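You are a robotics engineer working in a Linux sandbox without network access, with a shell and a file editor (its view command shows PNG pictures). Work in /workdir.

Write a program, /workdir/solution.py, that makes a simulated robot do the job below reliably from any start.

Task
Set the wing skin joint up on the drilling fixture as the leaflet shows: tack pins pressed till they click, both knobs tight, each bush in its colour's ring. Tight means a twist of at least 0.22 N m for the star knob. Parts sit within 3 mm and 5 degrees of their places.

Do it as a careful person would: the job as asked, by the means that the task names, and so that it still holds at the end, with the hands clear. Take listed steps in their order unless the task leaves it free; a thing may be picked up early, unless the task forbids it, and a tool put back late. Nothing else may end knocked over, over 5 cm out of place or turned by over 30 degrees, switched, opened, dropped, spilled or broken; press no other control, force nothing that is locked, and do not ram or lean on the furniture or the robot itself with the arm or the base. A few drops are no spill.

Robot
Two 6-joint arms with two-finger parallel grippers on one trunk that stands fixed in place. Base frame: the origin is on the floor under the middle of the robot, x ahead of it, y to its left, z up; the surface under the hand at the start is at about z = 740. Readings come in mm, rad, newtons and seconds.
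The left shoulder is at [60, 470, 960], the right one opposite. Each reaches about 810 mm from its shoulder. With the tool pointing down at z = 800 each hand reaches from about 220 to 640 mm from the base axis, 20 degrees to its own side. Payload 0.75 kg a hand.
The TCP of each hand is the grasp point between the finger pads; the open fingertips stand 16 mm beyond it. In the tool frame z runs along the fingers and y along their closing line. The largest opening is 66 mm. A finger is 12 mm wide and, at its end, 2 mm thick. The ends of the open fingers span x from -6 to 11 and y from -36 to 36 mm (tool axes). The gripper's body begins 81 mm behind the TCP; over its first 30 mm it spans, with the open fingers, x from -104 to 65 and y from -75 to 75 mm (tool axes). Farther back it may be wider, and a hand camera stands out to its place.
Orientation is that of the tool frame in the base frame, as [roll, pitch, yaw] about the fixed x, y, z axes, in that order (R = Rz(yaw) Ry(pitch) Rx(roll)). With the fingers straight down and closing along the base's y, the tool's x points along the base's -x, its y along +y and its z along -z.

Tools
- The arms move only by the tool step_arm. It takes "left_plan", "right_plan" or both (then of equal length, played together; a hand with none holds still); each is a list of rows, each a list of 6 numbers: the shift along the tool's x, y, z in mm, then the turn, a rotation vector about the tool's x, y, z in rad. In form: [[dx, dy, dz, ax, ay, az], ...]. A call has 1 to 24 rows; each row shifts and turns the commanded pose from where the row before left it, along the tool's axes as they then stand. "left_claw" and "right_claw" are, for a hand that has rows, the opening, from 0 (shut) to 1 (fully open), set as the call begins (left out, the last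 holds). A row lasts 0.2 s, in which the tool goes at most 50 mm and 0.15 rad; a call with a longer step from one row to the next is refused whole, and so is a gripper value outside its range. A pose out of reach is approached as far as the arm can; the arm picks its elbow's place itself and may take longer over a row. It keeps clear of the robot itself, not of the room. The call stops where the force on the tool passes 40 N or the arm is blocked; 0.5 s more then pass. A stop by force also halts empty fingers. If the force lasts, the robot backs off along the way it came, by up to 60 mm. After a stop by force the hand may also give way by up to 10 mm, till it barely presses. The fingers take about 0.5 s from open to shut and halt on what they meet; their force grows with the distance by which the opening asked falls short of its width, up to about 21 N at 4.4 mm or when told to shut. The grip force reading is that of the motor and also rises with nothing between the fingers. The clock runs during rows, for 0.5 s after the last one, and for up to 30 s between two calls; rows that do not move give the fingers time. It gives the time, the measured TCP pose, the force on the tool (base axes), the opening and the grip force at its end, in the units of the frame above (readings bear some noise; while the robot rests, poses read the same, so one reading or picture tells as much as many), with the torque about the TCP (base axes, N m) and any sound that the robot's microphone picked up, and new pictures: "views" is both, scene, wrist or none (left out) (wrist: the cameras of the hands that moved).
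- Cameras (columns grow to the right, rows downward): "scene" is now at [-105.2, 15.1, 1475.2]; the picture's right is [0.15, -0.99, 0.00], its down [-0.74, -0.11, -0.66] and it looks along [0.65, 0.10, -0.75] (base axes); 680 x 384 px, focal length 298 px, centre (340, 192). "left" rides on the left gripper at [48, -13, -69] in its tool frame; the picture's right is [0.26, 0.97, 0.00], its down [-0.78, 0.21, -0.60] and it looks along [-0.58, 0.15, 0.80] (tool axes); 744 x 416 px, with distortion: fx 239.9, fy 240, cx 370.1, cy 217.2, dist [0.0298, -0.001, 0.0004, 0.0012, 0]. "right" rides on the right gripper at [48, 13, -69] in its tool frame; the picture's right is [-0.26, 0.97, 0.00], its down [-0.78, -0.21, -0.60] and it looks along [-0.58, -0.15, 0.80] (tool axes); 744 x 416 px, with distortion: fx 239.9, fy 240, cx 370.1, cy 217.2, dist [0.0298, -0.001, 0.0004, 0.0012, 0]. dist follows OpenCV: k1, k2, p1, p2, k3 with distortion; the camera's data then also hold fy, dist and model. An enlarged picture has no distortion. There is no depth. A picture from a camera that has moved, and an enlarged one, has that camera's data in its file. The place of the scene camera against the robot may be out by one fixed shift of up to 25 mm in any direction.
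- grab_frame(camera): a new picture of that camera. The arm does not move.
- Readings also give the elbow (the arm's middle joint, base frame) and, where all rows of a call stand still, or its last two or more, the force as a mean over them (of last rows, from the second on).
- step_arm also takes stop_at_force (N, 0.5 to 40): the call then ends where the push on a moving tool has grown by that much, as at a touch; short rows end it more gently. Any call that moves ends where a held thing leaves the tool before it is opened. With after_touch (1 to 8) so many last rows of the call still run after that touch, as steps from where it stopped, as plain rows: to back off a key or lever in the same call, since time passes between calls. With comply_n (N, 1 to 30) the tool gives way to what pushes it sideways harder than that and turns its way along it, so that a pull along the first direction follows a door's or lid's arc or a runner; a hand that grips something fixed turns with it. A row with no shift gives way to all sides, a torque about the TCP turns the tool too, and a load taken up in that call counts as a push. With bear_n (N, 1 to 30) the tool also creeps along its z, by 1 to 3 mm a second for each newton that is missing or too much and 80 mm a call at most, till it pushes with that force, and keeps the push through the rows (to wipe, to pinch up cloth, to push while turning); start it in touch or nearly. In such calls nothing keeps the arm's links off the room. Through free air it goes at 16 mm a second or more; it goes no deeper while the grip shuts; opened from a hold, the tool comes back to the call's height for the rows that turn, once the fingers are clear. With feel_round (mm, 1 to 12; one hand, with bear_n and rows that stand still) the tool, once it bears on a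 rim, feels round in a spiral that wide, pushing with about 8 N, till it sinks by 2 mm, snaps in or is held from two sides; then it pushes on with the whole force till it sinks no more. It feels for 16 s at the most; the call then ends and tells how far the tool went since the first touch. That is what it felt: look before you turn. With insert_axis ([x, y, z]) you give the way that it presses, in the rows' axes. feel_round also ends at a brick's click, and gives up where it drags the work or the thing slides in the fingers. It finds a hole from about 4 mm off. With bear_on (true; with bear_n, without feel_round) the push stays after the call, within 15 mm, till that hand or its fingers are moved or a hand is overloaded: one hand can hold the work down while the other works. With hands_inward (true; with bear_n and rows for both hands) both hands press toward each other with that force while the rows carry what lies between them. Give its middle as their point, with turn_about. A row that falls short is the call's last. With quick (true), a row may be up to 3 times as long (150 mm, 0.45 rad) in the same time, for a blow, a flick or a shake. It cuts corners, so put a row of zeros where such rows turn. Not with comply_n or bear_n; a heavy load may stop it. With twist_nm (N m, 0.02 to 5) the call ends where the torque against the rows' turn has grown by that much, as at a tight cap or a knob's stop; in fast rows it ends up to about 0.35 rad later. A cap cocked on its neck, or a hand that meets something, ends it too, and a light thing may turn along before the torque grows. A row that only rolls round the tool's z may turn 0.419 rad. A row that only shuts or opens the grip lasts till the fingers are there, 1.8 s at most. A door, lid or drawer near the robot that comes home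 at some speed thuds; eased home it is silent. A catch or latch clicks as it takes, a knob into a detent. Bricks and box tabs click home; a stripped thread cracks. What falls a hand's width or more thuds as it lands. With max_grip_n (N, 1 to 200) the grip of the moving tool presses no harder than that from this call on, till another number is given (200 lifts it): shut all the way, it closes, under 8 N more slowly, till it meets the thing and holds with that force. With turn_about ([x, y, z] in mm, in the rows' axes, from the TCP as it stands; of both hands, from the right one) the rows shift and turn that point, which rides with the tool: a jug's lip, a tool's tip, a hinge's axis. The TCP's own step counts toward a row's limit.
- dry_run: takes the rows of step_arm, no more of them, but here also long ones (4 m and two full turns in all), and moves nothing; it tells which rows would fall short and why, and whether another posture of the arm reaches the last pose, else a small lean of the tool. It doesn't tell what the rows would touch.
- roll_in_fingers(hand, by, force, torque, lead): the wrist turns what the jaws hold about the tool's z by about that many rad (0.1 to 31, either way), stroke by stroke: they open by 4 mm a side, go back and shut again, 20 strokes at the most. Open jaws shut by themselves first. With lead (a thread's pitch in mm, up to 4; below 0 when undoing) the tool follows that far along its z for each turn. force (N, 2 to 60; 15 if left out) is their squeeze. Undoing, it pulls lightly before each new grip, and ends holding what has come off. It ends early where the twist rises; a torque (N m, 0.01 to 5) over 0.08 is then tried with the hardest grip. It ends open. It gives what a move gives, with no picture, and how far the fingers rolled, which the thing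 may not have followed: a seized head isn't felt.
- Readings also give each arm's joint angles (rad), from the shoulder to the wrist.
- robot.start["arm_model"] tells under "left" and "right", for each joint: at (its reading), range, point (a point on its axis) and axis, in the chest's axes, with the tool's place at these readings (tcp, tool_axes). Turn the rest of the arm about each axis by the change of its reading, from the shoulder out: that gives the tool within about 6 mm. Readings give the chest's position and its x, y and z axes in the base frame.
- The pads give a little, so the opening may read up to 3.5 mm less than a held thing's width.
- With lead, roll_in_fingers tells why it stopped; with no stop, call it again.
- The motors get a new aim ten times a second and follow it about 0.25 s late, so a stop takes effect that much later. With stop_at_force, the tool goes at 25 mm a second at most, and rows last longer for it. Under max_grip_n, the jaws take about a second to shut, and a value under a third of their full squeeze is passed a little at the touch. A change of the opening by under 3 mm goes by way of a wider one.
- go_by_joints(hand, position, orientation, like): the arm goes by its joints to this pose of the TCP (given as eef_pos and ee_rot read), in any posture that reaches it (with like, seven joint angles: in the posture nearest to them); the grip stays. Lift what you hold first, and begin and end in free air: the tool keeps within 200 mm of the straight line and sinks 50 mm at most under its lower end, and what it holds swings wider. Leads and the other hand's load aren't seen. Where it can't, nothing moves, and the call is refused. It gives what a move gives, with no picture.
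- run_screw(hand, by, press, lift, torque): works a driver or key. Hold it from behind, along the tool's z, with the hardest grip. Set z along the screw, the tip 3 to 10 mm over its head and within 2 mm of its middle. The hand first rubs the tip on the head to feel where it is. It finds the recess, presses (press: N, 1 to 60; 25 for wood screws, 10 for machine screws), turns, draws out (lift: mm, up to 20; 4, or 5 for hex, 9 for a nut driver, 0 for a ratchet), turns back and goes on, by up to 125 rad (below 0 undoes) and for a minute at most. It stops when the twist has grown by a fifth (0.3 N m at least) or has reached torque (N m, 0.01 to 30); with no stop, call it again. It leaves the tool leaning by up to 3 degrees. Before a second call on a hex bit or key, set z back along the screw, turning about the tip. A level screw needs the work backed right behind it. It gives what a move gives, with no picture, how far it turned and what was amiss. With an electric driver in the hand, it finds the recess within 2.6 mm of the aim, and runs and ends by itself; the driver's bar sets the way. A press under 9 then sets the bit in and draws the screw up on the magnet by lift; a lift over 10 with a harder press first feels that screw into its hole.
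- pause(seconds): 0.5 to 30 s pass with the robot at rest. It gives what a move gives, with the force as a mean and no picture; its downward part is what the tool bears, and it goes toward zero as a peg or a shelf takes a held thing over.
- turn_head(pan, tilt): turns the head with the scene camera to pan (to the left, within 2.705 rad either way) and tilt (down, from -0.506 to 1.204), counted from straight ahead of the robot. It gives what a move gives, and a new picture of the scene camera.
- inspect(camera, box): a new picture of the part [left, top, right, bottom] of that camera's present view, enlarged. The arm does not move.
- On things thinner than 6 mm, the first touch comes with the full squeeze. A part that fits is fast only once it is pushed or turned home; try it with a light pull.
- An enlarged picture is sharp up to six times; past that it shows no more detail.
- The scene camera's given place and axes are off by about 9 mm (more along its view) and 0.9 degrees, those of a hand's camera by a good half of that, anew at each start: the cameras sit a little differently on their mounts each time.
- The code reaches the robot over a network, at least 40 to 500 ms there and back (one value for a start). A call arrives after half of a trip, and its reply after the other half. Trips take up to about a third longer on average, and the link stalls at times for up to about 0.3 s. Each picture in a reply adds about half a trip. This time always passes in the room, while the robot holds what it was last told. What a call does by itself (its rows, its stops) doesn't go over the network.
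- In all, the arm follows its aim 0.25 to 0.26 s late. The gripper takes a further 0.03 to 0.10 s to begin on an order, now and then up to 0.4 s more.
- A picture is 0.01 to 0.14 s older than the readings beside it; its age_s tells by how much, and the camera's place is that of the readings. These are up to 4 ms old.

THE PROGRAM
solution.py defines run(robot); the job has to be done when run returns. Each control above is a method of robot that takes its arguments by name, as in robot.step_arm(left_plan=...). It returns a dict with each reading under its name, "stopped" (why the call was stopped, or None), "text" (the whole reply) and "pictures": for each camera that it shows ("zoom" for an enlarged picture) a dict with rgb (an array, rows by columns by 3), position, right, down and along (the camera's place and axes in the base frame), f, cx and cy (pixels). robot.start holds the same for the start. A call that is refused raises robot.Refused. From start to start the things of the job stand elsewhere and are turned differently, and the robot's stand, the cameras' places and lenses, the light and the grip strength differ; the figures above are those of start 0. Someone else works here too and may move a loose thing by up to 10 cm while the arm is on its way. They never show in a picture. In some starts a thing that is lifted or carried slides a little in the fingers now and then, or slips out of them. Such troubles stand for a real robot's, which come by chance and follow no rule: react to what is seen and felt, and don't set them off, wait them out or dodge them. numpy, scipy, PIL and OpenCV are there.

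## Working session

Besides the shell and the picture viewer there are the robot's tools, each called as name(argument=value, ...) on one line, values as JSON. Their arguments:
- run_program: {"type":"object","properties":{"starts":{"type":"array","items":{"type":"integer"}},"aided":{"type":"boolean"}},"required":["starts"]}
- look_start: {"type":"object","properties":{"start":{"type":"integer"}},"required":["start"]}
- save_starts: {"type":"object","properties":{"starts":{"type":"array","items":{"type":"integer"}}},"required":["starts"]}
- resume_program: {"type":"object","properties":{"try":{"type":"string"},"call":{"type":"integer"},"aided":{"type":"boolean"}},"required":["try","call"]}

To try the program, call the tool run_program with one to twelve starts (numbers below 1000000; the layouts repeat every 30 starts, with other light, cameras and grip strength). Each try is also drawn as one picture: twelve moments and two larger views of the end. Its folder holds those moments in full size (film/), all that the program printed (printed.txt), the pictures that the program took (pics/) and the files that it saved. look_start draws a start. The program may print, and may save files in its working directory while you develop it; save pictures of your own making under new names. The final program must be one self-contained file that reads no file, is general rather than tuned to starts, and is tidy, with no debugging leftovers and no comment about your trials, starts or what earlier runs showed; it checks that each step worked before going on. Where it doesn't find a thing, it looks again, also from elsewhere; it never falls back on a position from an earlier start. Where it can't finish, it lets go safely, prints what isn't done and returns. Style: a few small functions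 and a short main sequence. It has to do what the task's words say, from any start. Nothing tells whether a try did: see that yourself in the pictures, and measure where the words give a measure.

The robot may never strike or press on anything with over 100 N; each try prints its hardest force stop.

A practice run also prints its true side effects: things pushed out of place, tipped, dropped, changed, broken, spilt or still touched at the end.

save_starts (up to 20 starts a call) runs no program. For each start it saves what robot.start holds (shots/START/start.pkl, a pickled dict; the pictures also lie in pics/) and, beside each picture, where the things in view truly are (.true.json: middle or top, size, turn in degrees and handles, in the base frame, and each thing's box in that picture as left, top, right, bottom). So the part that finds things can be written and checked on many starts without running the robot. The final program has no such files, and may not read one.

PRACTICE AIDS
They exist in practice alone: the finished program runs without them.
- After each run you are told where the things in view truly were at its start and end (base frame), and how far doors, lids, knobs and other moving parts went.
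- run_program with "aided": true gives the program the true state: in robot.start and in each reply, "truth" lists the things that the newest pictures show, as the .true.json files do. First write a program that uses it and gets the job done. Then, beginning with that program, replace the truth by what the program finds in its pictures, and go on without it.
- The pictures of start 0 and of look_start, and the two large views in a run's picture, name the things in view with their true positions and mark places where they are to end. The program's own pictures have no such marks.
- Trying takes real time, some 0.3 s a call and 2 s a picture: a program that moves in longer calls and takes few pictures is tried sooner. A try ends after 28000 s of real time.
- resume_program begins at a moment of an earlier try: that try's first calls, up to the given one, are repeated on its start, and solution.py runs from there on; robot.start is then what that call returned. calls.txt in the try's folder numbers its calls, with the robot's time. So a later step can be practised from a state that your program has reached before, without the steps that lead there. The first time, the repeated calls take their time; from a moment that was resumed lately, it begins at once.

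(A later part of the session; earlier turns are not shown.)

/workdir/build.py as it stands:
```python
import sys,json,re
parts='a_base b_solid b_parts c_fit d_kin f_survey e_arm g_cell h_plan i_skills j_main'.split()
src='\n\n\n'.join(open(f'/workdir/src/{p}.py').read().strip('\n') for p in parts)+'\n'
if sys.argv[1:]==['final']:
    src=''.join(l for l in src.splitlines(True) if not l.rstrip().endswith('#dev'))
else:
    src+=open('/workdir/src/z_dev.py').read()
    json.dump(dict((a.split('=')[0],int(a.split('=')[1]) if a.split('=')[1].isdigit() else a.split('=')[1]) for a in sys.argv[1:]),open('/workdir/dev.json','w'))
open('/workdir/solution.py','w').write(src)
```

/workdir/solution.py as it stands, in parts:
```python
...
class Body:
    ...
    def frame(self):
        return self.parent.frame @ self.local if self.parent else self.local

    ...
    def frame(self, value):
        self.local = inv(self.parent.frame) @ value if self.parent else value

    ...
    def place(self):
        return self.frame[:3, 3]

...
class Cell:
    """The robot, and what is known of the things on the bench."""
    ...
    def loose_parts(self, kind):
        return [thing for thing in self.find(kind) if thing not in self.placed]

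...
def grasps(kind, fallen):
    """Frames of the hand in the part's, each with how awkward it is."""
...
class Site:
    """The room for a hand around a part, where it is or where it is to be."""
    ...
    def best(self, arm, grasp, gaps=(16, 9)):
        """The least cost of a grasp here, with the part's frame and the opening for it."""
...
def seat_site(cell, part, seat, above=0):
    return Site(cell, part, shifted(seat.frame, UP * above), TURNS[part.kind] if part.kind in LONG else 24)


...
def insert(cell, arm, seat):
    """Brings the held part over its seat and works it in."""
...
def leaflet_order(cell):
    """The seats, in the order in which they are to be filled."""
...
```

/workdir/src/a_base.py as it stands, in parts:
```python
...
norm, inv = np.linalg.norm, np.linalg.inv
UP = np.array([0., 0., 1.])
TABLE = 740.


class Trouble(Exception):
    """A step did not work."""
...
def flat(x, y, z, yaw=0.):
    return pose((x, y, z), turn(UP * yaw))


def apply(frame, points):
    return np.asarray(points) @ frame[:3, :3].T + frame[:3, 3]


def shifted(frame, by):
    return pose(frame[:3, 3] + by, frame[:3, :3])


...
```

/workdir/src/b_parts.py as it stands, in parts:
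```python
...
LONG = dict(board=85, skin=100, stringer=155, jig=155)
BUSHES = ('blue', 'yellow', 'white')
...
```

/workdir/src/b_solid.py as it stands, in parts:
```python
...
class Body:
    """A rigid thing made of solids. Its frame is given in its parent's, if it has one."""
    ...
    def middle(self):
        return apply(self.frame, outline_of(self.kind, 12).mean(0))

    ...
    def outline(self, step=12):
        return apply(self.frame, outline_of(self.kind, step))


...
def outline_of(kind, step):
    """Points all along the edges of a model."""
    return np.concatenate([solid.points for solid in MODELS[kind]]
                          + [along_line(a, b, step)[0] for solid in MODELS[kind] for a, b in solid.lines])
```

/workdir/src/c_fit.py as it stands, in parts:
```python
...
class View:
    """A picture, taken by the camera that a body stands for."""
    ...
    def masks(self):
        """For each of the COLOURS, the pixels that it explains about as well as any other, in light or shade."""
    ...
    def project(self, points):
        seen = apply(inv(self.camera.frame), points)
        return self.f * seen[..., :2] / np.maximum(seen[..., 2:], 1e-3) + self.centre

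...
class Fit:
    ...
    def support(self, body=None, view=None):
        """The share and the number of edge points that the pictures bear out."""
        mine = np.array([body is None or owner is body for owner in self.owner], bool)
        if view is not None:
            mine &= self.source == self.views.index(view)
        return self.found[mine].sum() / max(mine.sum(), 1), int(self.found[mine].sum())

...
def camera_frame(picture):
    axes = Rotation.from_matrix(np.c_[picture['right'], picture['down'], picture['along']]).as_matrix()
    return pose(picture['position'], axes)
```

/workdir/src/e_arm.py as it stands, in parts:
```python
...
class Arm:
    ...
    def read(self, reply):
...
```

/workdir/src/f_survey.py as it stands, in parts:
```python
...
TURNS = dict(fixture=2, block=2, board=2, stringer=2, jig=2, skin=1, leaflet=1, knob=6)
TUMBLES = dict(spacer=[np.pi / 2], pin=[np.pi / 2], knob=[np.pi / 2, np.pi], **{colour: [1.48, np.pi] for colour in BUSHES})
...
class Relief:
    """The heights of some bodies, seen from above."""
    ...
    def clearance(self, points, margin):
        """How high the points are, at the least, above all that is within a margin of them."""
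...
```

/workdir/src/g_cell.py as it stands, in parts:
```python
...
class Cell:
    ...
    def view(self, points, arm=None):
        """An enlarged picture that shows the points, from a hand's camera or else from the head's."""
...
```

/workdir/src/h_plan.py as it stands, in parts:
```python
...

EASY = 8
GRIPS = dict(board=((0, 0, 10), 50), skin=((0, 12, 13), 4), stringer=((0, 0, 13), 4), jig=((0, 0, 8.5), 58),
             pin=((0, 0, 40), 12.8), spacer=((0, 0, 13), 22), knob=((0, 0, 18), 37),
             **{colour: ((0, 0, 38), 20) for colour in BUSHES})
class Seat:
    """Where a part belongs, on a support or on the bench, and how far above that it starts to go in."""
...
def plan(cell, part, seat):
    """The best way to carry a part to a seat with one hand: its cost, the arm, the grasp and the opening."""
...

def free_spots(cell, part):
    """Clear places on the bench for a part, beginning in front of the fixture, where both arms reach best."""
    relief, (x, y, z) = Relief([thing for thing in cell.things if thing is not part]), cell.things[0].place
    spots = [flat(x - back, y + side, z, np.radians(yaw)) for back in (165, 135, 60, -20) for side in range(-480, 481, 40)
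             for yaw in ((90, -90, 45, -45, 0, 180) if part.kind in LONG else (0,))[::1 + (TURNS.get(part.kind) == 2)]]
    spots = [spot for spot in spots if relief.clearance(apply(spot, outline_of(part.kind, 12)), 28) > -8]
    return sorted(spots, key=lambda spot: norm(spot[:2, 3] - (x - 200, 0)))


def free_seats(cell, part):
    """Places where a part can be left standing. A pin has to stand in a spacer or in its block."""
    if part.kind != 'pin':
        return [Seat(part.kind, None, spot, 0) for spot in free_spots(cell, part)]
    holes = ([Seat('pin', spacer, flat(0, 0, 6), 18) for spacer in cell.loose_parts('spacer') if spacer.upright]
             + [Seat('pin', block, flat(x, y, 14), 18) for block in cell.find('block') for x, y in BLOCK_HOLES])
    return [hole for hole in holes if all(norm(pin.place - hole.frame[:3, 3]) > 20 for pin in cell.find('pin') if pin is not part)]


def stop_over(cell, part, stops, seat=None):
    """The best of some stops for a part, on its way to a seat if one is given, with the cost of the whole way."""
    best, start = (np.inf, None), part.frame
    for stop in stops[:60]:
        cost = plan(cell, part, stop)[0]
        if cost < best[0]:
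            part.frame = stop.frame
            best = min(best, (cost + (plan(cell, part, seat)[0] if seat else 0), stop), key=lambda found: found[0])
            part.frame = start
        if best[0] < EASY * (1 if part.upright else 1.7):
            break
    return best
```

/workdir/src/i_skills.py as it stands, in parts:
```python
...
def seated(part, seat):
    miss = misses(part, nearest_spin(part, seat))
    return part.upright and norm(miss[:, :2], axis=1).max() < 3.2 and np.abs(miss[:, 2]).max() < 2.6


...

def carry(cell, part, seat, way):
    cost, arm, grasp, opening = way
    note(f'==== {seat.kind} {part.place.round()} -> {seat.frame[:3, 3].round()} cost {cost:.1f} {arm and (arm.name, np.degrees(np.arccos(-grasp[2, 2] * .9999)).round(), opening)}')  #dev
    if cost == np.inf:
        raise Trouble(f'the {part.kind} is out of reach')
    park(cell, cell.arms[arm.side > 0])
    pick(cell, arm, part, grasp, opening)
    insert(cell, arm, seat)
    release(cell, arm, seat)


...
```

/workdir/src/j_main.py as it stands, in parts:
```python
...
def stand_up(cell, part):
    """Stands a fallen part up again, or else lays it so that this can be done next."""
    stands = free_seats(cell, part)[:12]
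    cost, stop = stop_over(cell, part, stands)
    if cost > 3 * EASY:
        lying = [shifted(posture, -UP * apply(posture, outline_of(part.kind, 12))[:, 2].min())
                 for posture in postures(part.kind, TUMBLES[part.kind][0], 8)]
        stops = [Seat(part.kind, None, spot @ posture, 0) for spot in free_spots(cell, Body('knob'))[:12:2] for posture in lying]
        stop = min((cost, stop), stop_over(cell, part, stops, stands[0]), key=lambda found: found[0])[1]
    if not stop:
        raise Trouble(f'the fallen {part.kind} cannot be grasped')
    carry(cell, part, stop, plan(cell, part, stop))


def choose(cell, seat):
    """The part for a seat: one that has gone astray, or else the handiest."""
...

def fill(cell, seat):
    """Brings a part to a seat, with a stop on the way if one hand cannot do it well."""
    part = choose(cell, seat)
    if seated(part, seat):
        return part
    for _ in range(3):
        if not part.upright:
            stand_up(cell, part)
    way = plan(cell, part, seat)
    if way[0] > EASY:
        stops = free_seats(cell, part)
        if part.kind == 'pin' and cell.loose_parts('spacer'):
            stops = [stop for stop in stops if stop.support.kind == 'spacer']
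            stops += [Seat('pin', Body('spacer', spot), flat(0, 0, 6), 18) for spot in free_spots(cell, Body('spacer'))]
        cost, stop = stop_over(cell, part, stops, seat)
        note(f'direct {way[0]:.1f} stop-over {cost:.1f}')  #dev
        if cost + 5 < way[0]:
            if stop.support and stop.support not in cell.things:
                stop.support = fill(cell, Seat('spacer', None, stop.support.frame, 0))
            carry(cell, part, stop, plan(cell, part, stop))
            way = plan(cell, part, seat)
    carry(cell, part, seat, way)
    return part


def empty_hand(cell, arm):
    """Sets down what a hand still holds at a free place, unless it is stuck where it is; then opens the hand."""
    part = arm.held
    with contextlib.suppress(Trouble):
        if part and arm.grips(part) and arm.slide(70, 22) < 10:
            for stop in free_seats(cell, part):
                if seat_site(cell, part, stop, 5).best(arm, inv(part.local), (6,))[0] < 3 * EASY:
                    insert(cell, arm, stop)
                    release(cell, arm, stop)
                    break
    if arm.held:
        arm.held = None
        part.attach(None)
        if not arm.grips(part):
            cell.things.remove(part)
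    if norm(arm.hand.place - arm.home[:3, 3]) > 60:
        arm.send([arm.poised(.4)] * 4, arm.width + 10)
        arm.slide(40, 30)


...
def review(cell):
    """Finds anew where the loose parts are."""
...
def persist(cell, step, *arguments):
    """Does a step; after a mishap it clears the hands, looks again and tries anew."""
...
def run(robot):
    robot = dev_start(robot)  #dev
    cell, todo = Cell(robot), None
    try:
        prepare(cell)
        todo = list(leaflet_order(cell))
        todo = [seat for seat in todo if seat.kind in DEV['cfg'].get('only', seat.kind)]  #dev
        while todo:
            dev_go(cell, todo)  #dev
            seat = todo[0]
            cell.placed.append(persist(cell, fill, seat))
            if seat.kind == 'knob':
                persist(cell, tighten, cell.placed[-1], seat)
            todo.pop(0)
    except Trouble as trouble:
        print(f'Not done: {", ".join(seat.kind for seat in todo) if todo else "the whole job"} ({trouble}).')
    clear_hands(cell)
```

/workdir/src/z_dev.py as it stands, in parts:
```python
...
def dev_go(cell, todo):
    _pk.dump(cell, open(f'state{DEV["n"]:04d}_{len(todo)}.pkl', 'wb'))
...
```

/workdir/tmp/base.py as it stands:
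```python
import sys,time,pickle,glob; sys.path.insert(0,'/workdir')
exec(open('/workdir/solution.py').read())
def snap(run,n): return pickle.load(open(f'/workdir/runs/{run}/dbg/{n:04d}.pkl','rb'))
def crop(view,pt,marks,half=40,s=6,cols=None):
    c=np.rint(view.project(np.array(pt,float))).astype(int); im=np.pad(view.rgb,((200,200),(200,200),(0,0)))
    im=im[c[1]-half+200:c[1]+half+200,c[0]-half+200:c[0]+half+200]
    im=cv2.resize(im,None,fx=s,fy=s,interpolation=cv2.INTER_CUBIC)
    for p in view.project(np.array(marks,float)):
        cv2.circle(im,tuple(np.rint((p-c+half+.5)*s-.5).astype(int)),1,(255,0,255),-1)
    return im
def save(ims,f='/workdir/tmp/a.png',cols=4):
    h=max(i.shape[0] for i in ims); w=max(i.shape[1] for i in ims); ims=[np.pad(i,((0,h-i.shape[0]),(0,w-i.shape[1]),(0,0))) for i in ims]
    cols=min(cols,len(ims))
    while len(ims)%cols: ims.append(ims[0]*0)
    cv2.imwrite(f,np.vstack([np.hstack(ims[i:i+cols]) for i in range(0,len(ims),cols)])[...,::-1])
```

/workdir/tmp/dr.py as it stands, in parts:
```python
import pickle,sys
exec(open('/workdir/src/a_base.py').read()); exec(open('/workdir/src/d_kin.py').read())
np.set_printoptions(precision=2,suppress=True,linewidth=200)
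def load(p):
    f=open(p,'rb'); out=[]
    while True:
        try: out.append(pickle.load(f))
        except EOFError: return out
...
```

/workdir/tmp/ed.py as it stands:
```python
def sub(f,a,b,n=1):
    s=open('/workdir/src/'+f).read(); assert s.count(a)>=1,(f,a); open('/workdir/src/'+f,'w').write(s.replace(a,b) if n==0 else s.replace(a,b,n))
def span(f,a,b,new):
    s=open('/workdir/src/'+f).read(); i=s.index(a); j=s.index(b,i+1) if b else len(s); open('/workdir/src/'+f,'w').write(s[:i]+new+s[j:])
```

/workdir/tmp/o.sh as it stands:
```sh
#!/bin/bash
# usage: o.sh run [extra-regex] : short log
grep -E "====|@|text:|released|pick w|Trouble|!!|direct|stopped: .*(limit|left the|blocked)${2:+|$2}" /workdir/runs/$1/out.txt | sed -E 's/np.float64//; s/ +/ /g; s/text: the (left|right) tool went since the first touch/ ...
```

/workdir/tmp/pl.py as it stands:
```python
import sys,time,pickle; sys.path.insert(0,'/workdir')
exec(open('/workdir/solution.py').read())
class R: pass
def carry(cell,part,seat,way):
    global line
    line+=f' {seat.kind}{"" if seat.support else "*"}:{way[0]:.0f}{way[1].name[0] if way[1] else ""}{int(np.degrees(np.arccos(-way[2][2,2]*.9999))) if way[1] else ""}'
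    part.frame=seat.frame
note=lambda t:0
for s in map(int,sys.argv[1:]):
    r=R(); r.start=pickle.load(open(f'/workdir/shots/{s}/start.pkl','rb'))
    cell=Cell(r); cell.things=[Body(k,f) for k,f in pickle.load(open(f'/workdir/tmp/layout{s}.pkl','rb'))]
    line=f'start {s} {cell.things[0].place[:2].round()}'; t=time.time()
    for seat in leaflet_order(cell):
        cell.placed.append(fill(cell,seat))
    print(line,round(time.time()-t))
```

```bash
cd /workdir && ls tmp | tr '\n' ' '; ls shots; ls shots/11/pics; python - <<'E'
import json,pickle,numpy as np
d=json.load(open('shots/6/pics/000_scene.true.json'))
t=d['things'] if isinstance(d,dict) else d
for x in t: print({k:v for k,v in x.items() if k!='box'})
for k,f in pickle.load(open('tmp/layout6.pkl','rb')): print(k,f[:3,3].round(),np.degrees(np.arctan2(f[1,0],f[0,0])).round())
E
```

```text
G.pkl a.jpg a.png b.png ba.py base.py c.png col.py dim2.py dims.py dr.py dr2.py ed.py ff.py fing.py geo.py ims.pkl k1.py ke.py ke2.py kk.py layout0.pkl layout1.pkl layout10.pkl layout2.pkl layout3.pkl layout4.pkl layout5.pkl layout6.pkl layout7.pkl layout8.pkl layout9.pkl leaf.py lg.py m.py o.sh o1.txt o2.txt p3.py p4.py p5.py p6.py pl.py pl2.py scenefits.pkl st.py sv.py sv1.png sv1.py sv10.png sv2.png sv2.py sv3.png sv4.png sv5.png sv6.png sv7.png sv8.png sv9.png t.py wr.pkl wr.py x1.py x2.py x3.py x4.py xh.py 0
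1
10
11
12
13
14
15
16
17
18
19
2
3
4
5
6
7
8
9
000_left.json
000_left.png
000_left.true.json
000_right.json
000_right.png
000_right.true.json
000_scene.json
000_scene.png
000_scene.true.json
{'name': 'backing board', 'centre': [304.0, 280.0, 748.0], 'size': [169.0, 50.0, 16.0], 'yaw': -91.0, 'tilt': 0, 'foot_top_z': [740.0, 756.0]}
{'name': 'skin panel', 'centre': [493.0, 229.0, 752.0], 'size': [250.0, 75.0, 24.0], 'yaw': 3.0, 'tilt': 0, 'foot_top_z': [740.0, 764.0]}
{'name': 'skin panel', 'centre': [687.0, 379.0, 752.0], 'size': [250.0, 75.0, 24.0], 'yaw': -169.0, 'tilt': 0, 'foot_top_z': [740.0, 764.0]}
{'name': 'primed splice stringer', 'centre': [365.0, -33.0, 752.0], 'size': [344.0, 58.0, 24.0], 'yaw': -92.0, 'tilt': 0, 'foot_top_z': [740.0, 764.0]}
{'name': 'drill jig bar', 'centre': [451.0, -312.0, 746.0], 'size': [344.0, 58.0, 12.0], 'yaw': -179.0, 'tilt': 0, 'foot_top_z': [740.0, 752.0]}
{'name': 'blue slip bush', 'centre': [572.0, -519.0, 761.0], 'size': [20.0, 20.0, 42.0], 'yaw': -166.0, 'tilt': 0, 'foot_top_z': [740.0, 782.0]}
{'name': 'blue slip bush', 'centre': [401.0, -402.0, 761.0], 'size': [20.0, 20.0, 42.0], 'yaw': 104.0, 'tilt': 0, 'foot_top_z': [740.0, 782.0]}
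{'name': 'yellow slip bush', 'centre': [339.0, -474.0, 761.0], 'size': [20.0, 20.0, 42.0], 'yaw': 106.0, 'tilt': 0, 'foot_top_z': [740.0, 782.0]}
{'name': 'yellow slip bush', 'centre': [711.0, -282.0, 761.0], 'size': [20.0, 20.0, 42.0], 'yaw': -6.0, 'tilt': 0, 'foot_top_z': [740.0, 782.0]}
{'name': 'white slip bush', 'centre': [606.0, -136.0, 761.0], 'size': [20.0, 20.0, 42.0], 'yaw': 88.0, 'tilt': 0, 'foot_top_z': [740.0, 782.0]}
{'name': 'white slip bush', 'centre': [595.0, -565.0, 761.0], 'size': [20.0, 20.0, 42.0], 'yaw': 80.0, 'tilt': 0, 'foot_top_z': [740.0, 782.0]}
{'name': 'brass spacer', 'centre': [410.0, -598.0, 752.0], 'size': [22.0, 22.0, 24.0], 'yaw': 43.0, 'tilt': 0, 'foot_top_z': [740.0, 764.0]}
{'name': 'brass spacer', 'centre': [280.0, -220.0, 752.0], 'size': [22.0, 22.0, 24.0], 'yaw': 97.0, 'tilt': 0, 'foot_top_z': [740.0, 764.0]}
{'name': 'copper tack pin', 'centre': [477.0, -417.0, 784.0], 'size': [13.0, 13.0, 60.0], 'yaw': -88.0, 'tilt': 0, 'foot_top_z': [754.0, 814.0]}
{'name': 'copper tack pin', 'centre': [479.0, -467.0, 784.0], 'size': [13.0, 13.0, 60.0], 'yaw': -88.0, 'tilt': 0, 'foot_top_z': [754.0, 814.0]}
{'name': 'copper tack pin', 'centre': [523.0, -416.0, 784.0], 'size': [13.0, 13.0, 60.0], 'yaw': -88.0, 'tilt': 0, 'foot_top_z': [754.0, 814.0]}
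fixture [501. -60. 738.] 90.0
jig [ 452. -312.  739.] 1.0
stringer [365. -33. 738.] 88.0
board [305. 280. 738.] 89.0
skin [494. 229. 738.] 3.0
skin [688. 379. 737.] -169.0
block [ 571. -440.  739.] 2.0
leaflet [687. -24. 738.] -93.0
pin [ 478. -418.  753.] 2.0
pin [ 524. -416.  753.] 2.0
pin [ 480. -468.  753.] 2.0
pin [ 526. -466.  753.] 2.0
knob [528. 146. 738.] 40.0
knob [ 403. -465.  739.] 65.0
spacer [ 280. -221.  739.] -1.0
spacer [ 410. -598.  740.] -1.0
blue [ 401. -402.  739.] -1.0
blue [ 573. -519.  739.] -1.0
yellow [ 340. -474.  739.] -1.0
yellow [ 712. -283.  738.] -1.0
white [ 607. -136.  738.] -1.0
white [ 595. -566.  739.] -1.0
```

```bash
cd /workdir && cat tmp/sv.py | head -30; export OMP_NUM_THREADS=1; python build.py; sed -i 's/for seat in leaflet_order(cell):/for seat in list(leaflet_order(cell)):/' tmp/pl.py; (timeout 550 python tmp/pl.py 6 7 > tmp/o1.txt 2>&1 &) ; timeout 550 python tmp/pl.py 9 10 > tmp/o2.txt 2>&1; sleep 5; cat tmp/o1.txt tmp/o2.txt
```

```text
import sys,time,json,glob; sys.path.insert(0,'/workdir')
from dev import *
for f in ('a_base','b_solid','b_parts','c_fit','f_survey'): exec(open(f'/workdir/src/{f}.py').read())
def loadpic(f):
    p=json.load(open(f[:-4]+'.json')); p['rgb']=cv2.imread(f)[...,::-1].copy(); return p
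def draw(fit,k=0,s=1):
    e=fit.edges[k]; im=cv2.resize(e.view.rgb,None,fx=s,fy=s,interpolation=cv2.INTER_CUBIC)
    for p,ok in zip(e.pixels,fit.found[fit.source==k]):
        cv2.circle(im,tuple(np.rint(((p+.5)*s-.5)*8).astype(int)),8,(0,255,0) if ok else (255,0,255),-1,cv2.LINE_AA,3)
    return im
start 6 [501. -60.] board:inf skin:5l35 skin:inf stringer:1r20 pin:5r40 pin:3r35 pin:0r5 pin:0r0 spacer:0r0 spacer*:1r5 spacer:0l10 jig:2r20 knob:0r0 knob:0l10 yellow:1r5 yellow:3r40 blue:1r20 blue:1r10 white:1r15 white:2r25 36
start 7 [500.  40.] board:4l20 skin:1l10 skin:10l35 stringer:2l25 spacer*:0r0 pin:0r0 pin:0l5 pin:0r0 pin:0l0 pin:1r20 pin:1r10 spacer:0r5 spacer*:6r40 spacer:0l0 jig*:1r15 jig:2l25 knob:1r5 knob:0l0 yellow:1r20 yellow*:0r0 yellow:1l15 blue:5r45 blue:inf white:2r35 white:7r45 42
start 9 [500. -60.] board:inf skin*:1l0 skin:7l35 skin:inf stringer:1r20 pin:6r35 pin:4r35 pin:0r5 pin:0r0 spacer:0r0 spacer*:1r5 spacer:0l10 jig:5r20 knob:1r0 knob:1l10 yellow:0r5 yellow:4r40 blue:2r20 blue:4r40 white:2r10 white:2r30 39
start 10 [500. -10.] board:8l35 skin:3l25 skin:21l45 stringer:4r30 spacer*:1r0 pin:0r0 pin:1l15 pin:5r40 pin:0r10 pin:0r5 spacer:0r0 spacer*:5r35 spacer:0l5 jig:5r30 knob:1r0 knob:1l0 yellow:1r20 yellow:5r35 blue:4r30 blue:inf white:1r20 white:2r35 51
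```

```bash
cd /workdir && cat tmp/m.py; python tmp/m.py tmp/a.png 2 384 shots/6/pics/000_scene.png shots/9/pics/000_scene.png shots/16/pics/000_scene.png shots/10/pics/000_scene.png; ls tmp/sv2.py && cat tmp/sv2.py | head -30
```

```text
import cv2,sys,numpy as np
# usage: m.py out cols height files...   (each picture is scaled to the height; rows are packed)
out,cols,h=sys.argv[1],int(sys.argv[2]),int(sys.argv[3]); ims=[]
for f in sys.argv[4:]:
    im=cv2.imread(f); im=cv2.resize(im,(int(h*im.shape[1]/im.shape[0]),h),interpolation=cv2.INTER_AREA if im.shape[0]>h else cv2.INTER_CUBIC)
    cv2.putText(im,f.split('/')[-1][:9],(3,13),0,.45,(0,255,255),1); ims.append(im)
rows=[np.hstack(ims[i:i+cols]) for i in range(0,len(ims),cols)]; w=max(r.shape[1] for r in rows)
cv2.imwrite(out,np.vstack([np.pad(r,((0,0),(0,w-r.shape[1]),(0,0))) for r in rows]))
tmp/sv2.py
exec(open('/workdir/tmp/sv.py').read())
SF=pickle.load(open('/workdir/tmp/scenefits.pkl','rb')); ims=[]
for s in (4,7,8,10):
    P=[loadpic(f) for f in SF[s][0]]; cam=Body('cam',SF[s][1]); V=[View(p,cam) for p in P]
    ims.append(V[0].rgb[150:,:].copy()); 
    m=V[0].masks
    ims.append((np.stack([m['black'],m['plate'],m['grey']],-1)*255).astype(np.uint8)[150:])
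save('tmp/a.png',ims,2)
```

View /workdir/tmp/a.png

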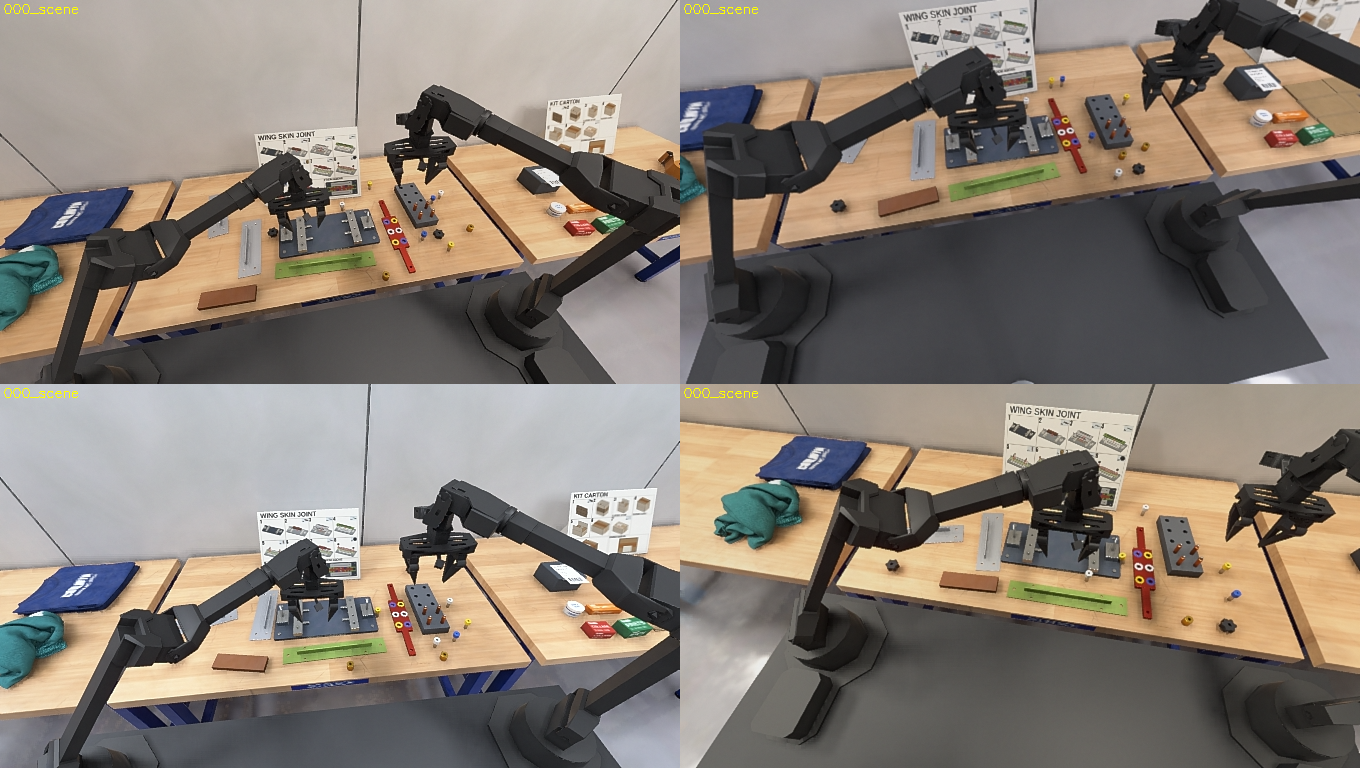

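```bash
cd /workdir && export OMP_NUM_THREADS=1; cat > tmp/edge.py <<'E'
exec(open('/workdir/tmp/base.py').read())
import json
ims=[]
for s in range(20):
    p=json.load(open(f'shots/{s}/pics/000_scene.json')); p['rgb']=cv2.imread(f'shots/{s}/pics/000_scene.png')[...,::-1].copy()
    v=View(p,Body('camera',camera_frame(p)))
    T=[]
    for c in ('scene','left','right'):
        d=json.load(open(f'shots/{s}/pics/000_{c}.true.json')); T+=d['things'] if isinstance(d,dict) else d
    U={(t['name'],tuple(t['centre'])):t for t in T}
    xs=np.arange(100,900,2.);ys=np.arange(-800,800,2.)
    P=np.stack(np.broadcast_arrays(xs[None],ys[:,None],740.),-1); px=v.project(P).astype(np.float32)
    w=cv2.remap(v.masks['wood'].astype(np.float32),px[...,0],px[...,1],1)
    col=w[300:500].mean(0); 
    st=[t['centre'][:2] for t in U.values() if 'stringer' in t['name']]
    fx=[t['centre'][:2] for t in U.values() if 'fixture' in t['name']]
    print(s,'front',xs[np.argmax(col>.5)],'stringer',st,'fix',fx,len(U),'minx',min(t['centre'][0] for t in U.values()))
    if s in (6,9,16,10): ims.append(cv2.remap(v.rgb,px[...,0],px[...,1],1).transpose(1,0,2)[::-1,::-1].copy())
save(ims,cols=2)
E
python tmp/edge.py
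```

```text
0 front 252.0 stringer [[338.0, 18.0]] fix [] 16 minx 307.0
1 front 232.0 stringer [[337.0, 45.0]] fix [] 16 minx 296.0
2 front 226.0 stringer [[291.0, -38.0]] fix [] 16 minx 270.0
3 front 236.0 stringer [[312.0, 43.0]] fix [] 16 minx 282.0
4 front 244.0 stringer [[349.0, 30.0]] fix [] 16 minx 297.0
5 front 246.0 stringer [[344.0, 64.0]] fix [] 16 minx 297.0
6 front 238.0 stringer [[365.0, -33.0]] fix [] 16 minx 280.0
7 front 234.0 stringer [[354.0, 46.0]] fix [] 16 minx 303.0
8 front 212.0 stringer [[288.0, 115.0]] fix [] 16 minx 267.0
9 front 234.0 stringer [[339.0, -51.0]] fix [] 16 minx 287.0
10 front 224.0 stringer [[324.0, -41.0]] fix [] 16 minx 302.0
11 front 202.0 stringer [[299.0, 46.0]] fix [] 16 minx 299.0
12 front 244.0 stringer [[376.0, 116.0]] fix [] 16 minx 288.0
13 front 230.0 stringer [[357.0, 66.0]] fix [] 16 minx 340.0
14 front 246.0 stringer [[374.0, 33.0]] fix [] 16 minx 317.0
15 front 228.0 stringer [[358.0, 22.0]] fix [] 16 minx 294.0
16 front 310.0 stringer [[405.0, -33.0]] fix [] 16 minx 337.0
17 front 242.0 stringer [[340.0, 96.0]] fix [] 16 minx 308.0
18 front 250.0 stringer [[335.0, -4.0]] fix [] 16 minx 282.0
19 front 246.0 stringer [[366.0, 20.0]] fix [] 16 minx 288.0
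```

View /workdir/tmp/a.png

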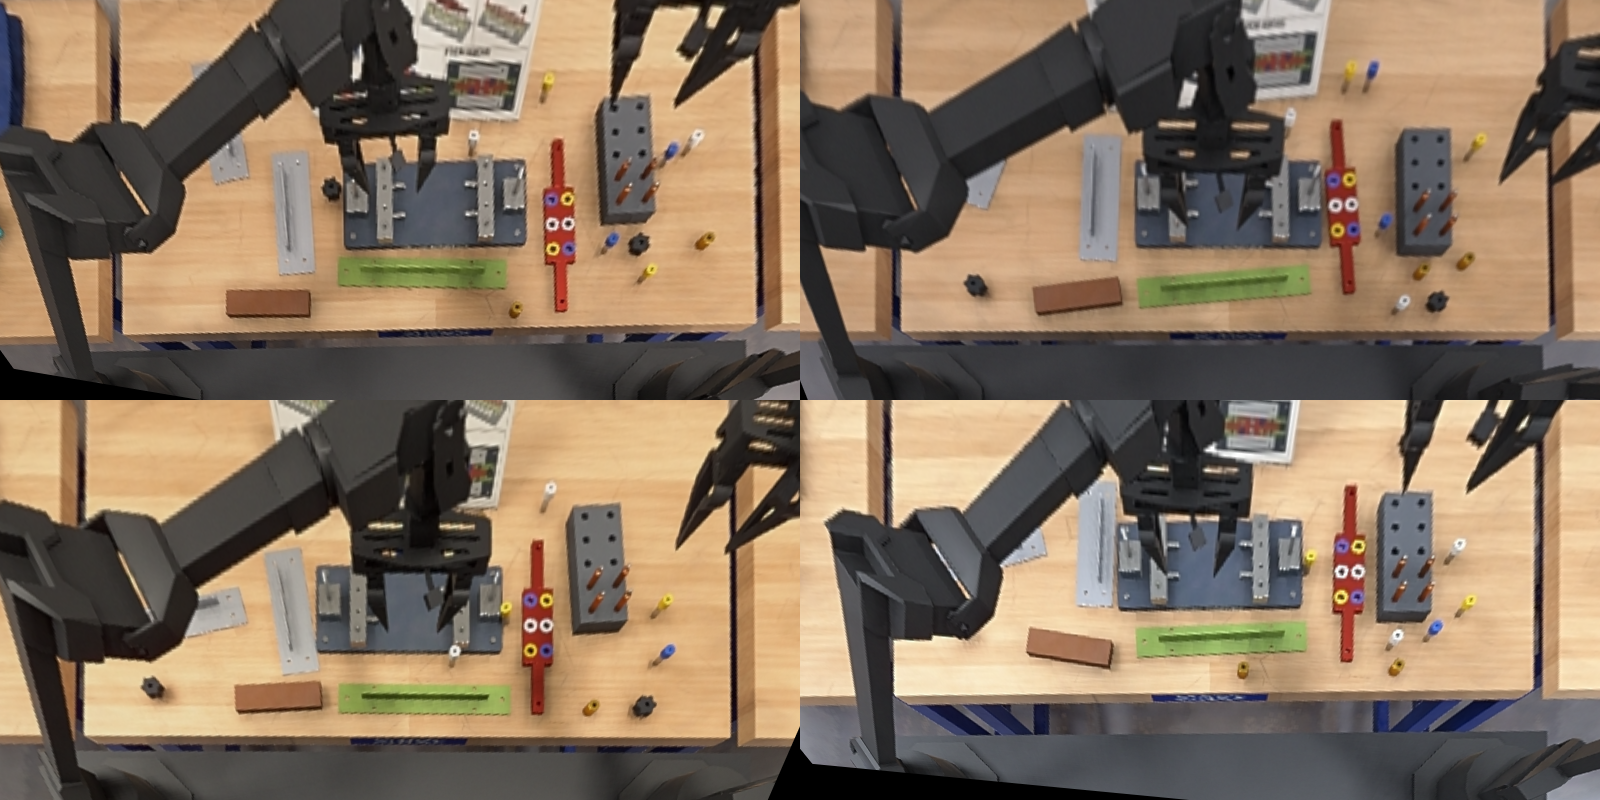

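```bash
cd /workdir && export OMP_NUM_THREADS=1; cat > tmp/pl3.py <<'E'
import sys,time,pickle; sys.path.insert(0,'/workdir')
exec(open('/workdir/solution.py').read())
class R: pass
for s in (7,10):
    r=R(); r.start=pickle.load(open(f'/workdir/shots/{s}/start.pkl','rb'))
    cell=Cell(r); cell.things=[Body(k,f) for k,f in pickle.load(open(f'/workdir/tmp/layout{s}.pkl','rb'))]
    seats=list(leaflet_order(cell))
    for seat in seats[:-6]:
        p=cell.loose_parts(seat.kind)[0]; p.frame=seat.frame; cell.placed.append(p)
    for seat in seats[-6:]:
        for p in cell.loose_parts(seat.kind):
            src=Site(cell,p,p.frame,24); tg=seat_site(cell,p,seat)
            print(s,seat.kind,p.place.round(),seat.frame[:3,3].round())
            for arm in cell.arms:
                print('   ',arm.name,'src',np.array([src.best(arm,g)[0] for c,g in grasps(p.kind,False)]).round(0),'tgt',np.array([tg.best(arm,g,(8,))[0] for c,g in grasps(p.kind,False)]).round(0))
            break
        p.frame=seat.frame; cell.placed.append(p)
E
python tmp/pl3.py
```

```text
7 yellow [ 652. -333.  741.] [484. -10. 782.]
    left src [inf inf inf inf inf inf inf inf inf inf inf inf] tgt [inf inf inf inf  2.  0.  0.  0.  1.  1.  1.  1.]
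    right src [inf inf  2.  0.  0.  0.  0.  1.  1.  1.  2.  2.] tgt [inf inf inf  3.  0.  0.  0.  0.  1.  1.  1.  1.]
7 yellow [ 429. -508.  742.] [516.  90. 782.]
    left src [inf inf inf inf inf inf inf inf inf inf inf inf] tgt [inf  4.  1.  0.  0.  0.  0.  1.  1.  1.  1.  2.]
    right src [0. 0. 0. 1. 1. 1. 2. 2. 3. 3. 3. 3.] tgt [inf inf inf inf inf inf inf inf inf  4.  3.  3.]
7 blue [ 552. -259.  741.] [484.  90. 782.]
    left src [inf inf inf inf inf inf inf inf inf inf inf inf] tgt [2. 0. 0. 0. 0. 0. 0. 1. 1. 1. 1. 2.]
    right src [0. 0. 0. 0. 0. 0. 1. 1. 1. 2. 3. 3.] tgt [inf inf inf inf inf inf inf inf  2.  1.  1.  1.]
7 blue [620. -11. 739.] [516. -10. 782.]
    left src [inf inf inf inf inf inf inf inf inf inf inf inf] tgt [inf inf inf inf inf  4.  1.  1.  0.  1.  2.  1.]
    right src [inf inf inf inf inf inf inf inf inf inf inf inf] tgt [inf inf inf inf 12.  1.  0.  0.  1.  1.  1.  1.]
7 white [ 616. -106.  740.] [484.  40. 782.]
    left src [inf inf inf inf inf inf inf inf inf inf inf inf] tgt [inf inf  2.  0.  0.  0.  0.  0.  1.  1.  1.  1.]
    right src [inf inf inf inf inf  5.  6.  6.  3.  2.  2.  2.] tgt [inf inf inf inf inf  4.  1.  0.  0.  1.  1.  1.]
7 white [ 673. -261.  741.] [516.  40. 782.]
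    left src [inf inf inf inf inf inf inf inf inf inf inf inf] tgt [inf inf inf  3.  1.  0.  0.  0.  1.  1.  1.  2.]
    right src [inf inf inf inf  3.  1.  0.  0.  1.  1.  1.  2.] tgt [inf inf inf inf inf inf 13.  5.  3.  2.  3.  9.]
10 yellow [ 494. -501.  740.] [484. -60. 782.]
    left src [inf inf inf inf inf inf inf inf inf inf inf inf] tgt [inf inf inf inf inf inf  3.  1.  0.  1.  1.  1.]
    right src [0. 0. 0. 0. 1. 1. 1. 2. 2. 2. 2. 3.] tgt [inf  3.  1.  0.  0.  0.  0.  1.  1.  1.  1.  2.]
10 yellow [ 477. -193.  739.] [516.  40. 782.]
    left src [inf inf inf inf inf inf inf inf inf inf inf inf] tgt [inf inf inf  3.  1.  0.  0.  0.  1.  1.  1.  1.]
    right src [8. 8. 2. 2. 0. 1. 1. 1. 2. 2. 3. 4.] tgt [inf inf inf inf inf inf  5.  1.  1.  1.  1.  1.]
10 blue [593.   8. 739.] [484.  40. 782.]
    left src [inf inf inf inf inf inf inf inf inf inf inf inf] tgt [inf inf  2.  0.  0.  0.  0.  0.  1.  1.  1.  1.]
    right src [inf inf inf inf inf inf inf inf inf inf inf inf] tgt [inf inf inf inf inf  4.  1.  0.  0.  1.  1.  1.]
10 blue [ 398. -505.  740.] [516. -60. 782.]
    left src [inf inf inf inf inf inf inf inf inf inf inf inf] tgt [inf inf inf inf inf inf inf inf 11.  5.  5. 10.]
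    right src [0. 0. 0. 1. 1. 2. 2. 2. 3. 3. 3. 3.] tgt [inf inf inf  1.  0.  0.  0.  0.  1.  1.  1.  2.]
10 white [393. -95. 739.] [484. -10. 782.]
    left src [inf inf inf inf  6.  2.  0.  0.  1.  1.  1.  1.] tgt [inf inf inf inf  2.  0.  0.  0.  1.  1.  1.  1.]
    right src [0. 0. 0. 0. 0. 1. 1. 1. 2. 2. 2. 2.] tgt [inf inf inf  3.  1.  0.  0.  0.  1.  1.  1.  1.]
10 white [ 707. -279.  739.] [516. -10. 782.]
    left src [inf inf inf inf inf inf inf inf inf inf inf inf] tgt [inf inf inf inf inf  4.  1.  0.  0.  1.  2.  1.]
    right src [inf inf inf inf inf inf  2.  0.  1.  1.  1.  2.] tgt [inf inf inf inf 12.  1.  0.  0.  1.  1.  1.  1.]
```

```bash
cd /workdir && export OMP_NUM_THREADS=1; mkdir -p old/v5 && cp src/* old/v5/ && python - <<'E'
exec(open('tmp/ed.py').read())
sub('h_plan.py','EASY = 8\n','EASY, HARD = 8, 25\n')
span('h_plan.py','def free_spots','def free_seats','''def taking(cell, part):
    """How awkward it is to take a part up and put it back."""
    return plan(cell, part, Seat(part.kind, None, part.frame, 0))[0]


def clear_of(bodies):
    """A test of whether a part of some kind, at some frame on the bench, keeps well away from the bodies."""
    relief = Relief([Body(body.kind, shifted(body.frame, UP * 20)) for body in bodies])
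    return lambda kind, frame: relief.clearance(apply(frame, outline_of(kind, 12)), 24) > -10


def midway(cell):
    """The place in front of the fixture where both arms reach best."""
    return flat(cell.things[0].place[0] - 165, 0, cell.things[0].place[2], np.pi / 2)


def free_spots(cell, part):
    """Clear places on the bench for a part, the nearest to midway first."""
    clear, (x, y, z) = clear_of([thing for thing in cell.things if thing is not part]), cell.things[0].place
    yaws = (90, -90, 45, -135, -45, 135, 0, 180)[::TURNS[part.kind]] if part.kind in LONG else (0,)
    spots = [flat(x - back, y + side, z, np.radians(yaw))
             for back in (165, 135, 90, 40, -20) for side in range(-480, 481, 40) for yaw in yaws]
    spots = [spot for spot in spots if clear(part.kind, spot) and apply(spot, outline_of(part.kind, 12))[:, 0].min() > x - 230]
    return sorted(spots, key=lambda spot: norm(spot[:3, 3] - midway(cell)[:3, 3]))


''')
span('j_main.py','def fill','def empty_hand','''def set_aside(cell, part, away_from):
    clear = clear_of(away_from)
    stop = stop_over(cell, part, [stop for stop in free_seats(cell, part) if clear(part.kind, stop.frame)])[1]
    if not stop:
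        raise Trouble(f'there is no place to set the {part.kind} aside')
    carry(cell, part, stop)


def movable(cell):
    return [thing for thing in cell.things if thing.kind in GRIPS and thing.kind != 'pin' and thing not in cell.placed]


def fetch_early(cell):
    """Brings forward the parts that the finished stack would keep the hands from."""
    stack = [Body(seat.kind, seat.frame) for seat in leaflet_order(cell) if seat.kind not in BUSHES]
    for part in movable(cell):
        known, now = cell.things, taking(cell, part)
        cell.things = known + stack
        later, cell.things = taking(cell, part), known
        if part.kind not in LONG and later > now + HARD:
            set_aside(cell, part, [part, Body('jig', midway(cell))])


def make_room(cell, part):
    """Moves a thing aside that keeps the hands from a part, or else the part from a stop midway."""
    wanted = [part if taking(cell, part) > 2 * HARD else Body(part.kind, midway(cell))]
    blocking = [thing for thing in movable(cell) if thing is not part and not clear_of(wanted)(thing.kind, thing.frame)]
    if blocking:
        set_aside(cell, blocking[0], wanted)
    return bool(blocking)


def best_stop(cell, part, seat):
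    """The cost of the best way to a seat, and the stop on that way, if one hand cannot do it well alone."""
    direct = plan(cell, part, seat)[0]
    if direct <= EASY:
        return direct, None
    stops = free_seats(cell, part)
    if part.kind == 'pin' and cell.loose_parts('spacer'):
        stops = [stop for stop in stops if stop.support.kind == 'spacer']
        stops += [Seat('pin', Body('spacer', spot), flat(0, 0, 6), 18) for spot in free_spots(cell, Body('spacer'))]
    cost, stop = stop_over(cell, part, stops, seat)
    note(f'direct {direct:.1f} stop-over {cost:.1f}')  #dev
    return (cost, stop) if cost + 5 < direct else (direct, None)


def fill(cell, seat):
    """Brings a part to a seat."""
    part = choose(cell, seat)
    if seated(part, seat):
        return part
    for _ in range(3):
        if not part.upright:
            stand_up(cell, part)
    for _ in range(4):
        cost, stop = best_stop(cell, part, seat)
        if cost < HARD or not make_room(cell, part):
            break
    if stop and stop.support and stop.support not in cell.things:
        stop.support = fill(cell, Seat('spacer', None, stop.support.frame, 0))
    if stop:
        carry(cell, part, stop)
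    carry(cell, part, seat)
    return part


''')
sub('j_main.py','carry(cell, part, stop, plan(cell, part, stop))','carry(cell, part, stop)')
sub('i_skills.py','''def carry(cell, part, seat, way):
    cost, arm, grasp, opening = way
''','''def carry(cell, part, seat):
    cost, arm, grasp, opening = plan(cell, part, seat)
''')
sub('j_main.py','''        todo = list(leaflet_order(cell))
''','''        dev_go(cell, [])  #dev
        persist(cell, fetch_early)
        todo = list(leaflet_order(cell))
''')
sub('../tmp/pl.py','''def carry(cell,part,seat,way):
    global line
''','''def carry(cell,part,seat):
    global line
    way=plan(cell,part,seat)
''')
sub('../tmp/pl.py','''    for seat in list''','''    fetch_early(cell)
    for seat in list''')
sub('../tmp/pl.py','''{"" if seat.support else "*"}''','''{"" if seat.support is cell.things[0] else "*"+str(seat.frame[:2,3].round().astype(int)).replace(" ",",")}''')
E
python build.py; (timeout 570 python tmp/pl.py 6 7 > tmp/o1.txt 2>&1 &) ; timeout 570 python tmp/pl.py 9 10 > tmp/o2.txt 2>&1; sleep 10; cat tmp/o1.txt tmp/o2.txt
```

```text
Traceback (most recent call last):
  File "/workdir/tmp/pl.py", line 16, in <module>
    cell.placed.append(fill(cell,seat))
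                       ~~~~^^^^^^^^^^^
  File "<string>", line 1600, in fill
  File "<string>", line 1572, in make_room
  File "<string>", line 1548, in set_aside
sol.Trouble: there is no place to set the stringer aside
Traceback (most recent call last):
  File "/workdir/tmp/pl.py", line 16, in <module>
    cell.placed.append(fill(cell,seat))
                       ~~~~^^^^^^^^^^^
  File "<string>", line 1600, in fill
  File "<string>", line 1572, in make_room
  File "<string>", line 1548, in set_aside
sol.Trouble: there is no place to set the stringer aside
```

```bash
cd /workdir && export OMP_NUM_THREADS=1; python - <<'E'
exec(open('tmp/ed.py').read())
sub('h_plan.py','''for side in range(-480, 481, 40) for yaw in yaws]
    spots = [spot for spot in spots if clear(part.kind, spot) and apply(spot, outline_of(part.kind, 12))[:, 0].min() > x - 230]
''','''for side in range(-600, 601, 30) for yaw in yaws]
    spots = [spot for spot in spots if clear(part.kind, spot)
             and (np.abs(apply(spot, outline_of(part.kind, 12))[:, :2] - (x, y)) < BENCH).all()]
''')
sub('a_base.py','TABLE = 740.\n','TABLE = 740.\nBENCH = np.array([230., 630.])\n')
sub('h_plan.py','for stop in stops[:60]:','for stop in stops[:90]:')
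E
python build.py; (timeout 570 python tmp/pl.py 6 7 > tmp/o1.txt 2>&1 &) ; timeout 570 python tmp/pl.py 9 10 > tmp/o2.txt 2>&1; sleep 10; cat tmp/o1.txt tmp/o2.txt
```

```text
start 6 [501. -60.] stringer*[461,480]:1l10 board*[336,,,0]:0l0 board:1r20 skin:5l35 skin*[336,,,0]:0l0 skin:6r30 stringer*[336,,,0]:0l0 stringer:1r20 pin:5r40 pin:3r35 pin:0r5 pin:0r0 spacer:0r0 spacer*[336,,,0]:0r0 spacer:0l10 jig:2r20 knob:0r0 knob:0l10 yellow:1r5 yellow:3r40 blue:1r20 blue:1r10 white:1r15 white:2r25 24
start 7 [500.  40.] blue*[,520,-560]:9r50 board:4l20 skin:1l10 skin:10l35 stringer:2l25 spacer*[335,,10]:1r0 pin*[335,,10]:0r5 pin:0l5 pin*[335,,10]:0r5 pin:0l0 pin:1r20 pin:1r10 spacer:0r5 spacer*[335,,10]:6r40 spacer:0l0 jig*[335,,10]:1r15 jig:2l25 knob:1r5 knob:0l0 yellow:1r20 yellow*[335,,10]:0r5 yellow:1l15 blue:5r45 blue:2r30 white:2r35 white:7r45 41
start 9 [500. -60.] stringer*[,460,-630]:0r0 board*[335,,,0]:0l0 board:1r20 skin*[335,,,0]:3l0 skin:0r5 skin*[335,,,0]:0l5 skin:6r30 stringer:2r20 pin:6r35 pin:4r35 pin:0r5 pin:0r0 spacer:0r0 spacer*[335,,,0]:0r0 spacer:0l10 jig:5r20 knob:1r0 knob:1l10 yellow:0r5 yellow:4r40 blue:2r20 blue:4r40 white:2r10 white:2r30 21
start 10 [500. -10.] blue*[410,290]:7l45 board:8l35 skin:3l25 skin:21l45 stringer:4r30 spacer*[335,-10]:1r0 pin*[335,-10]:0r0 pin:1l15 pin:5r40 pin:0r10 pin:0r5 spacer:0r0 spacer*[335,-10]:5r35 spacer:0l5 jig:5r30 knob:1r0 knob:1l0 yellow:1r20 yellow:5r35 blue:1l15 blue:2r20 white:1r20 white:2r35 36
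```

```bash
cd /workdir && N=200 bash tmp/o.sh 027_start3 'find|check' | tail -22; ls runs/027_start3/pics | tail -12; ls runs/027_start3/*.pkl; ls runs/027_start3/dbg | tail -3
```

```text
 384 1076 774 check white 0.82 [ 0. -0. 0.]
 384 1076 774 check knob 0.43 [-0.1 -0. 0. ]
 384 1076 774 ==== knob [396. 481. 740.] -> [492. 196. 819.] cost 0.3 ('left', (1.0), 49)
 387 1087 780 !! the knob is not where it was
 395 1102 789 check board 0.98 [0. 0. 0.]
 395 1102 789 check skin 0.94 [0. 0. 0.]
 395 1102 789 check skin 0.91 [0.1 0. 0. ]
 395 1102 790 check block 0.98 [ 0. -0. 0.]
 395 1102 790 check leaflet 0.85 [0. 0. 0.]
 395 1102 790 check pin 0.61 [0. 0. 0.]
 395 1102 790 check pin 0.57 [ 0. -0. 0.]
 395 1102 790 check pin 0.60 [ 0. -0. 0.]
 395 1102 791 check pin 0.51 [ 0. -0. 0.]
 395 1102 791 check blue 0.79 [ 0. -0. 0.]
 395 1102 791 check blue 0.66 [ 0.1 -0. 0. ]
 395 1102 791 check yellow 0.63 [-0. 0. 0.]
 395 1102 791 check yellow 0.66 [ 0. -0. 0.]
 395 1102 791 check white 0.81 [-0. -0. 0.]
 395 1102 792 check white 0.82 [-0. 0. 0.]
 395 1102 792 check knob 0.39 [-0.1 -0.1 0. ]
 395 1102 792 ==== knob [396. 481. 740.] -> [492. 196. 819.] cost 0.3 ('left', (1.0), 49)
 398 1114 798 !! the knob is not where it was
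434_zoom.json
434_zoom.png
437_zoom.json
437_zoom.png
443_zoom.json
443_zoom.png
444_zoom.json
444_zoom.png
445_zoom.json
445_zoom.png
448_zoom.json
448_zoom.png
runs/027_start3/log.pkl
runs/027_start3/state0045_6.pkl
runs/027_start3/state0081_5.pkl
runs/027_start3/state0108_4.pkl
runs/027_start3/state0154_4.pkl
runs/027_start3/state0185_3.pkl
runs/027_start3/state0248_2.pkl
runs/027_start3/state0352_1.pkl
runs/027_start3/state0373_1.pkl
runs/027_start3/state0384_1.pkl
runs/027_start3/state0395_1.pkl
0387.pkl
0398.jpg
0398.pkl
```

```bash
cd /workdir && export OMP_NUM_THREADS=1; cat > tmp/rv.py <<'E'
exec(open('/workdir/tmp/base.py').read())
import json
def loadpic(f):
    p=json.load(open(f[:-4]+'.json')); p['rgb']=cv2.imread(f)[...,::-1].copy(); return p
run,state,*nums=sys.argv[1:]
cell=pickle.load(open(f'/workdir/runs/{run}/{state}','rb'))
V=[View(loadpic(f'/workdir/runs/{run}/pics/{n}_zoom.png'),cell.eye) for n in nums]
cell.bench_views=lambda:V
cell.view=lambda pts,arm=None: min(V,key=lambda v:norm(v.project(pts.mean(0))-v.size/2))
t=time.time(); review(cell); print(time.time()-t)
for k in cell.things:
    if k.kind in TUMBLES and not k.upright:
        print(k.kind,k.frame.round(2))
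        save([crop(cell.view(k.middle[None]),k.middle,k.outline(3),half=30,s=8)])
        def carry(cell,part,seat):
            w=plan(cell,part,seat); print('carry',w[0],w[1] and w[1].name,w[2],seat.frame.round(2)); part.frame=seat.frame
        for _ in range(3):
            t=time.time()
            if not k.upright: stand_up(cell,k); print(time.time()-t)
E
python tmp/rv.py 027_start3 state0395_1.pkl 443 444 445
```

```text
check board 0.98 [-0. -0.  0.]
check skin 0.94 [ 0. -0.  0.]
check skin 0.91 [-0.1 -0.   0. ]
check block 0.98 [ 0. -0.  0.]
check leaflet 0.85 [ 0. -0.  0.]
check pin 0.61 [ 0.7 -0.3 -0. ]
check pin 0.59 [ 0.7 -0.3 -0. ]
check pin 0.59 [ 0.4 -0.1 -0.1]
check pin 0.51 [-0.3  0.1 -0.1]
check blue 0.79 [0. 0. 0.]
check blue 0.66 [ 0. -0.  0.]
check yellow 0.63 [ 0. -0.  0.]
check yellow 0.66 [ 0. -0.  0.]
check white 0.81 [-0. -0.  0.]
check white 0.82 [0. 0. 0.]
check knob 0.39 [-0. -0.  0.]
1.9145941734313965
```

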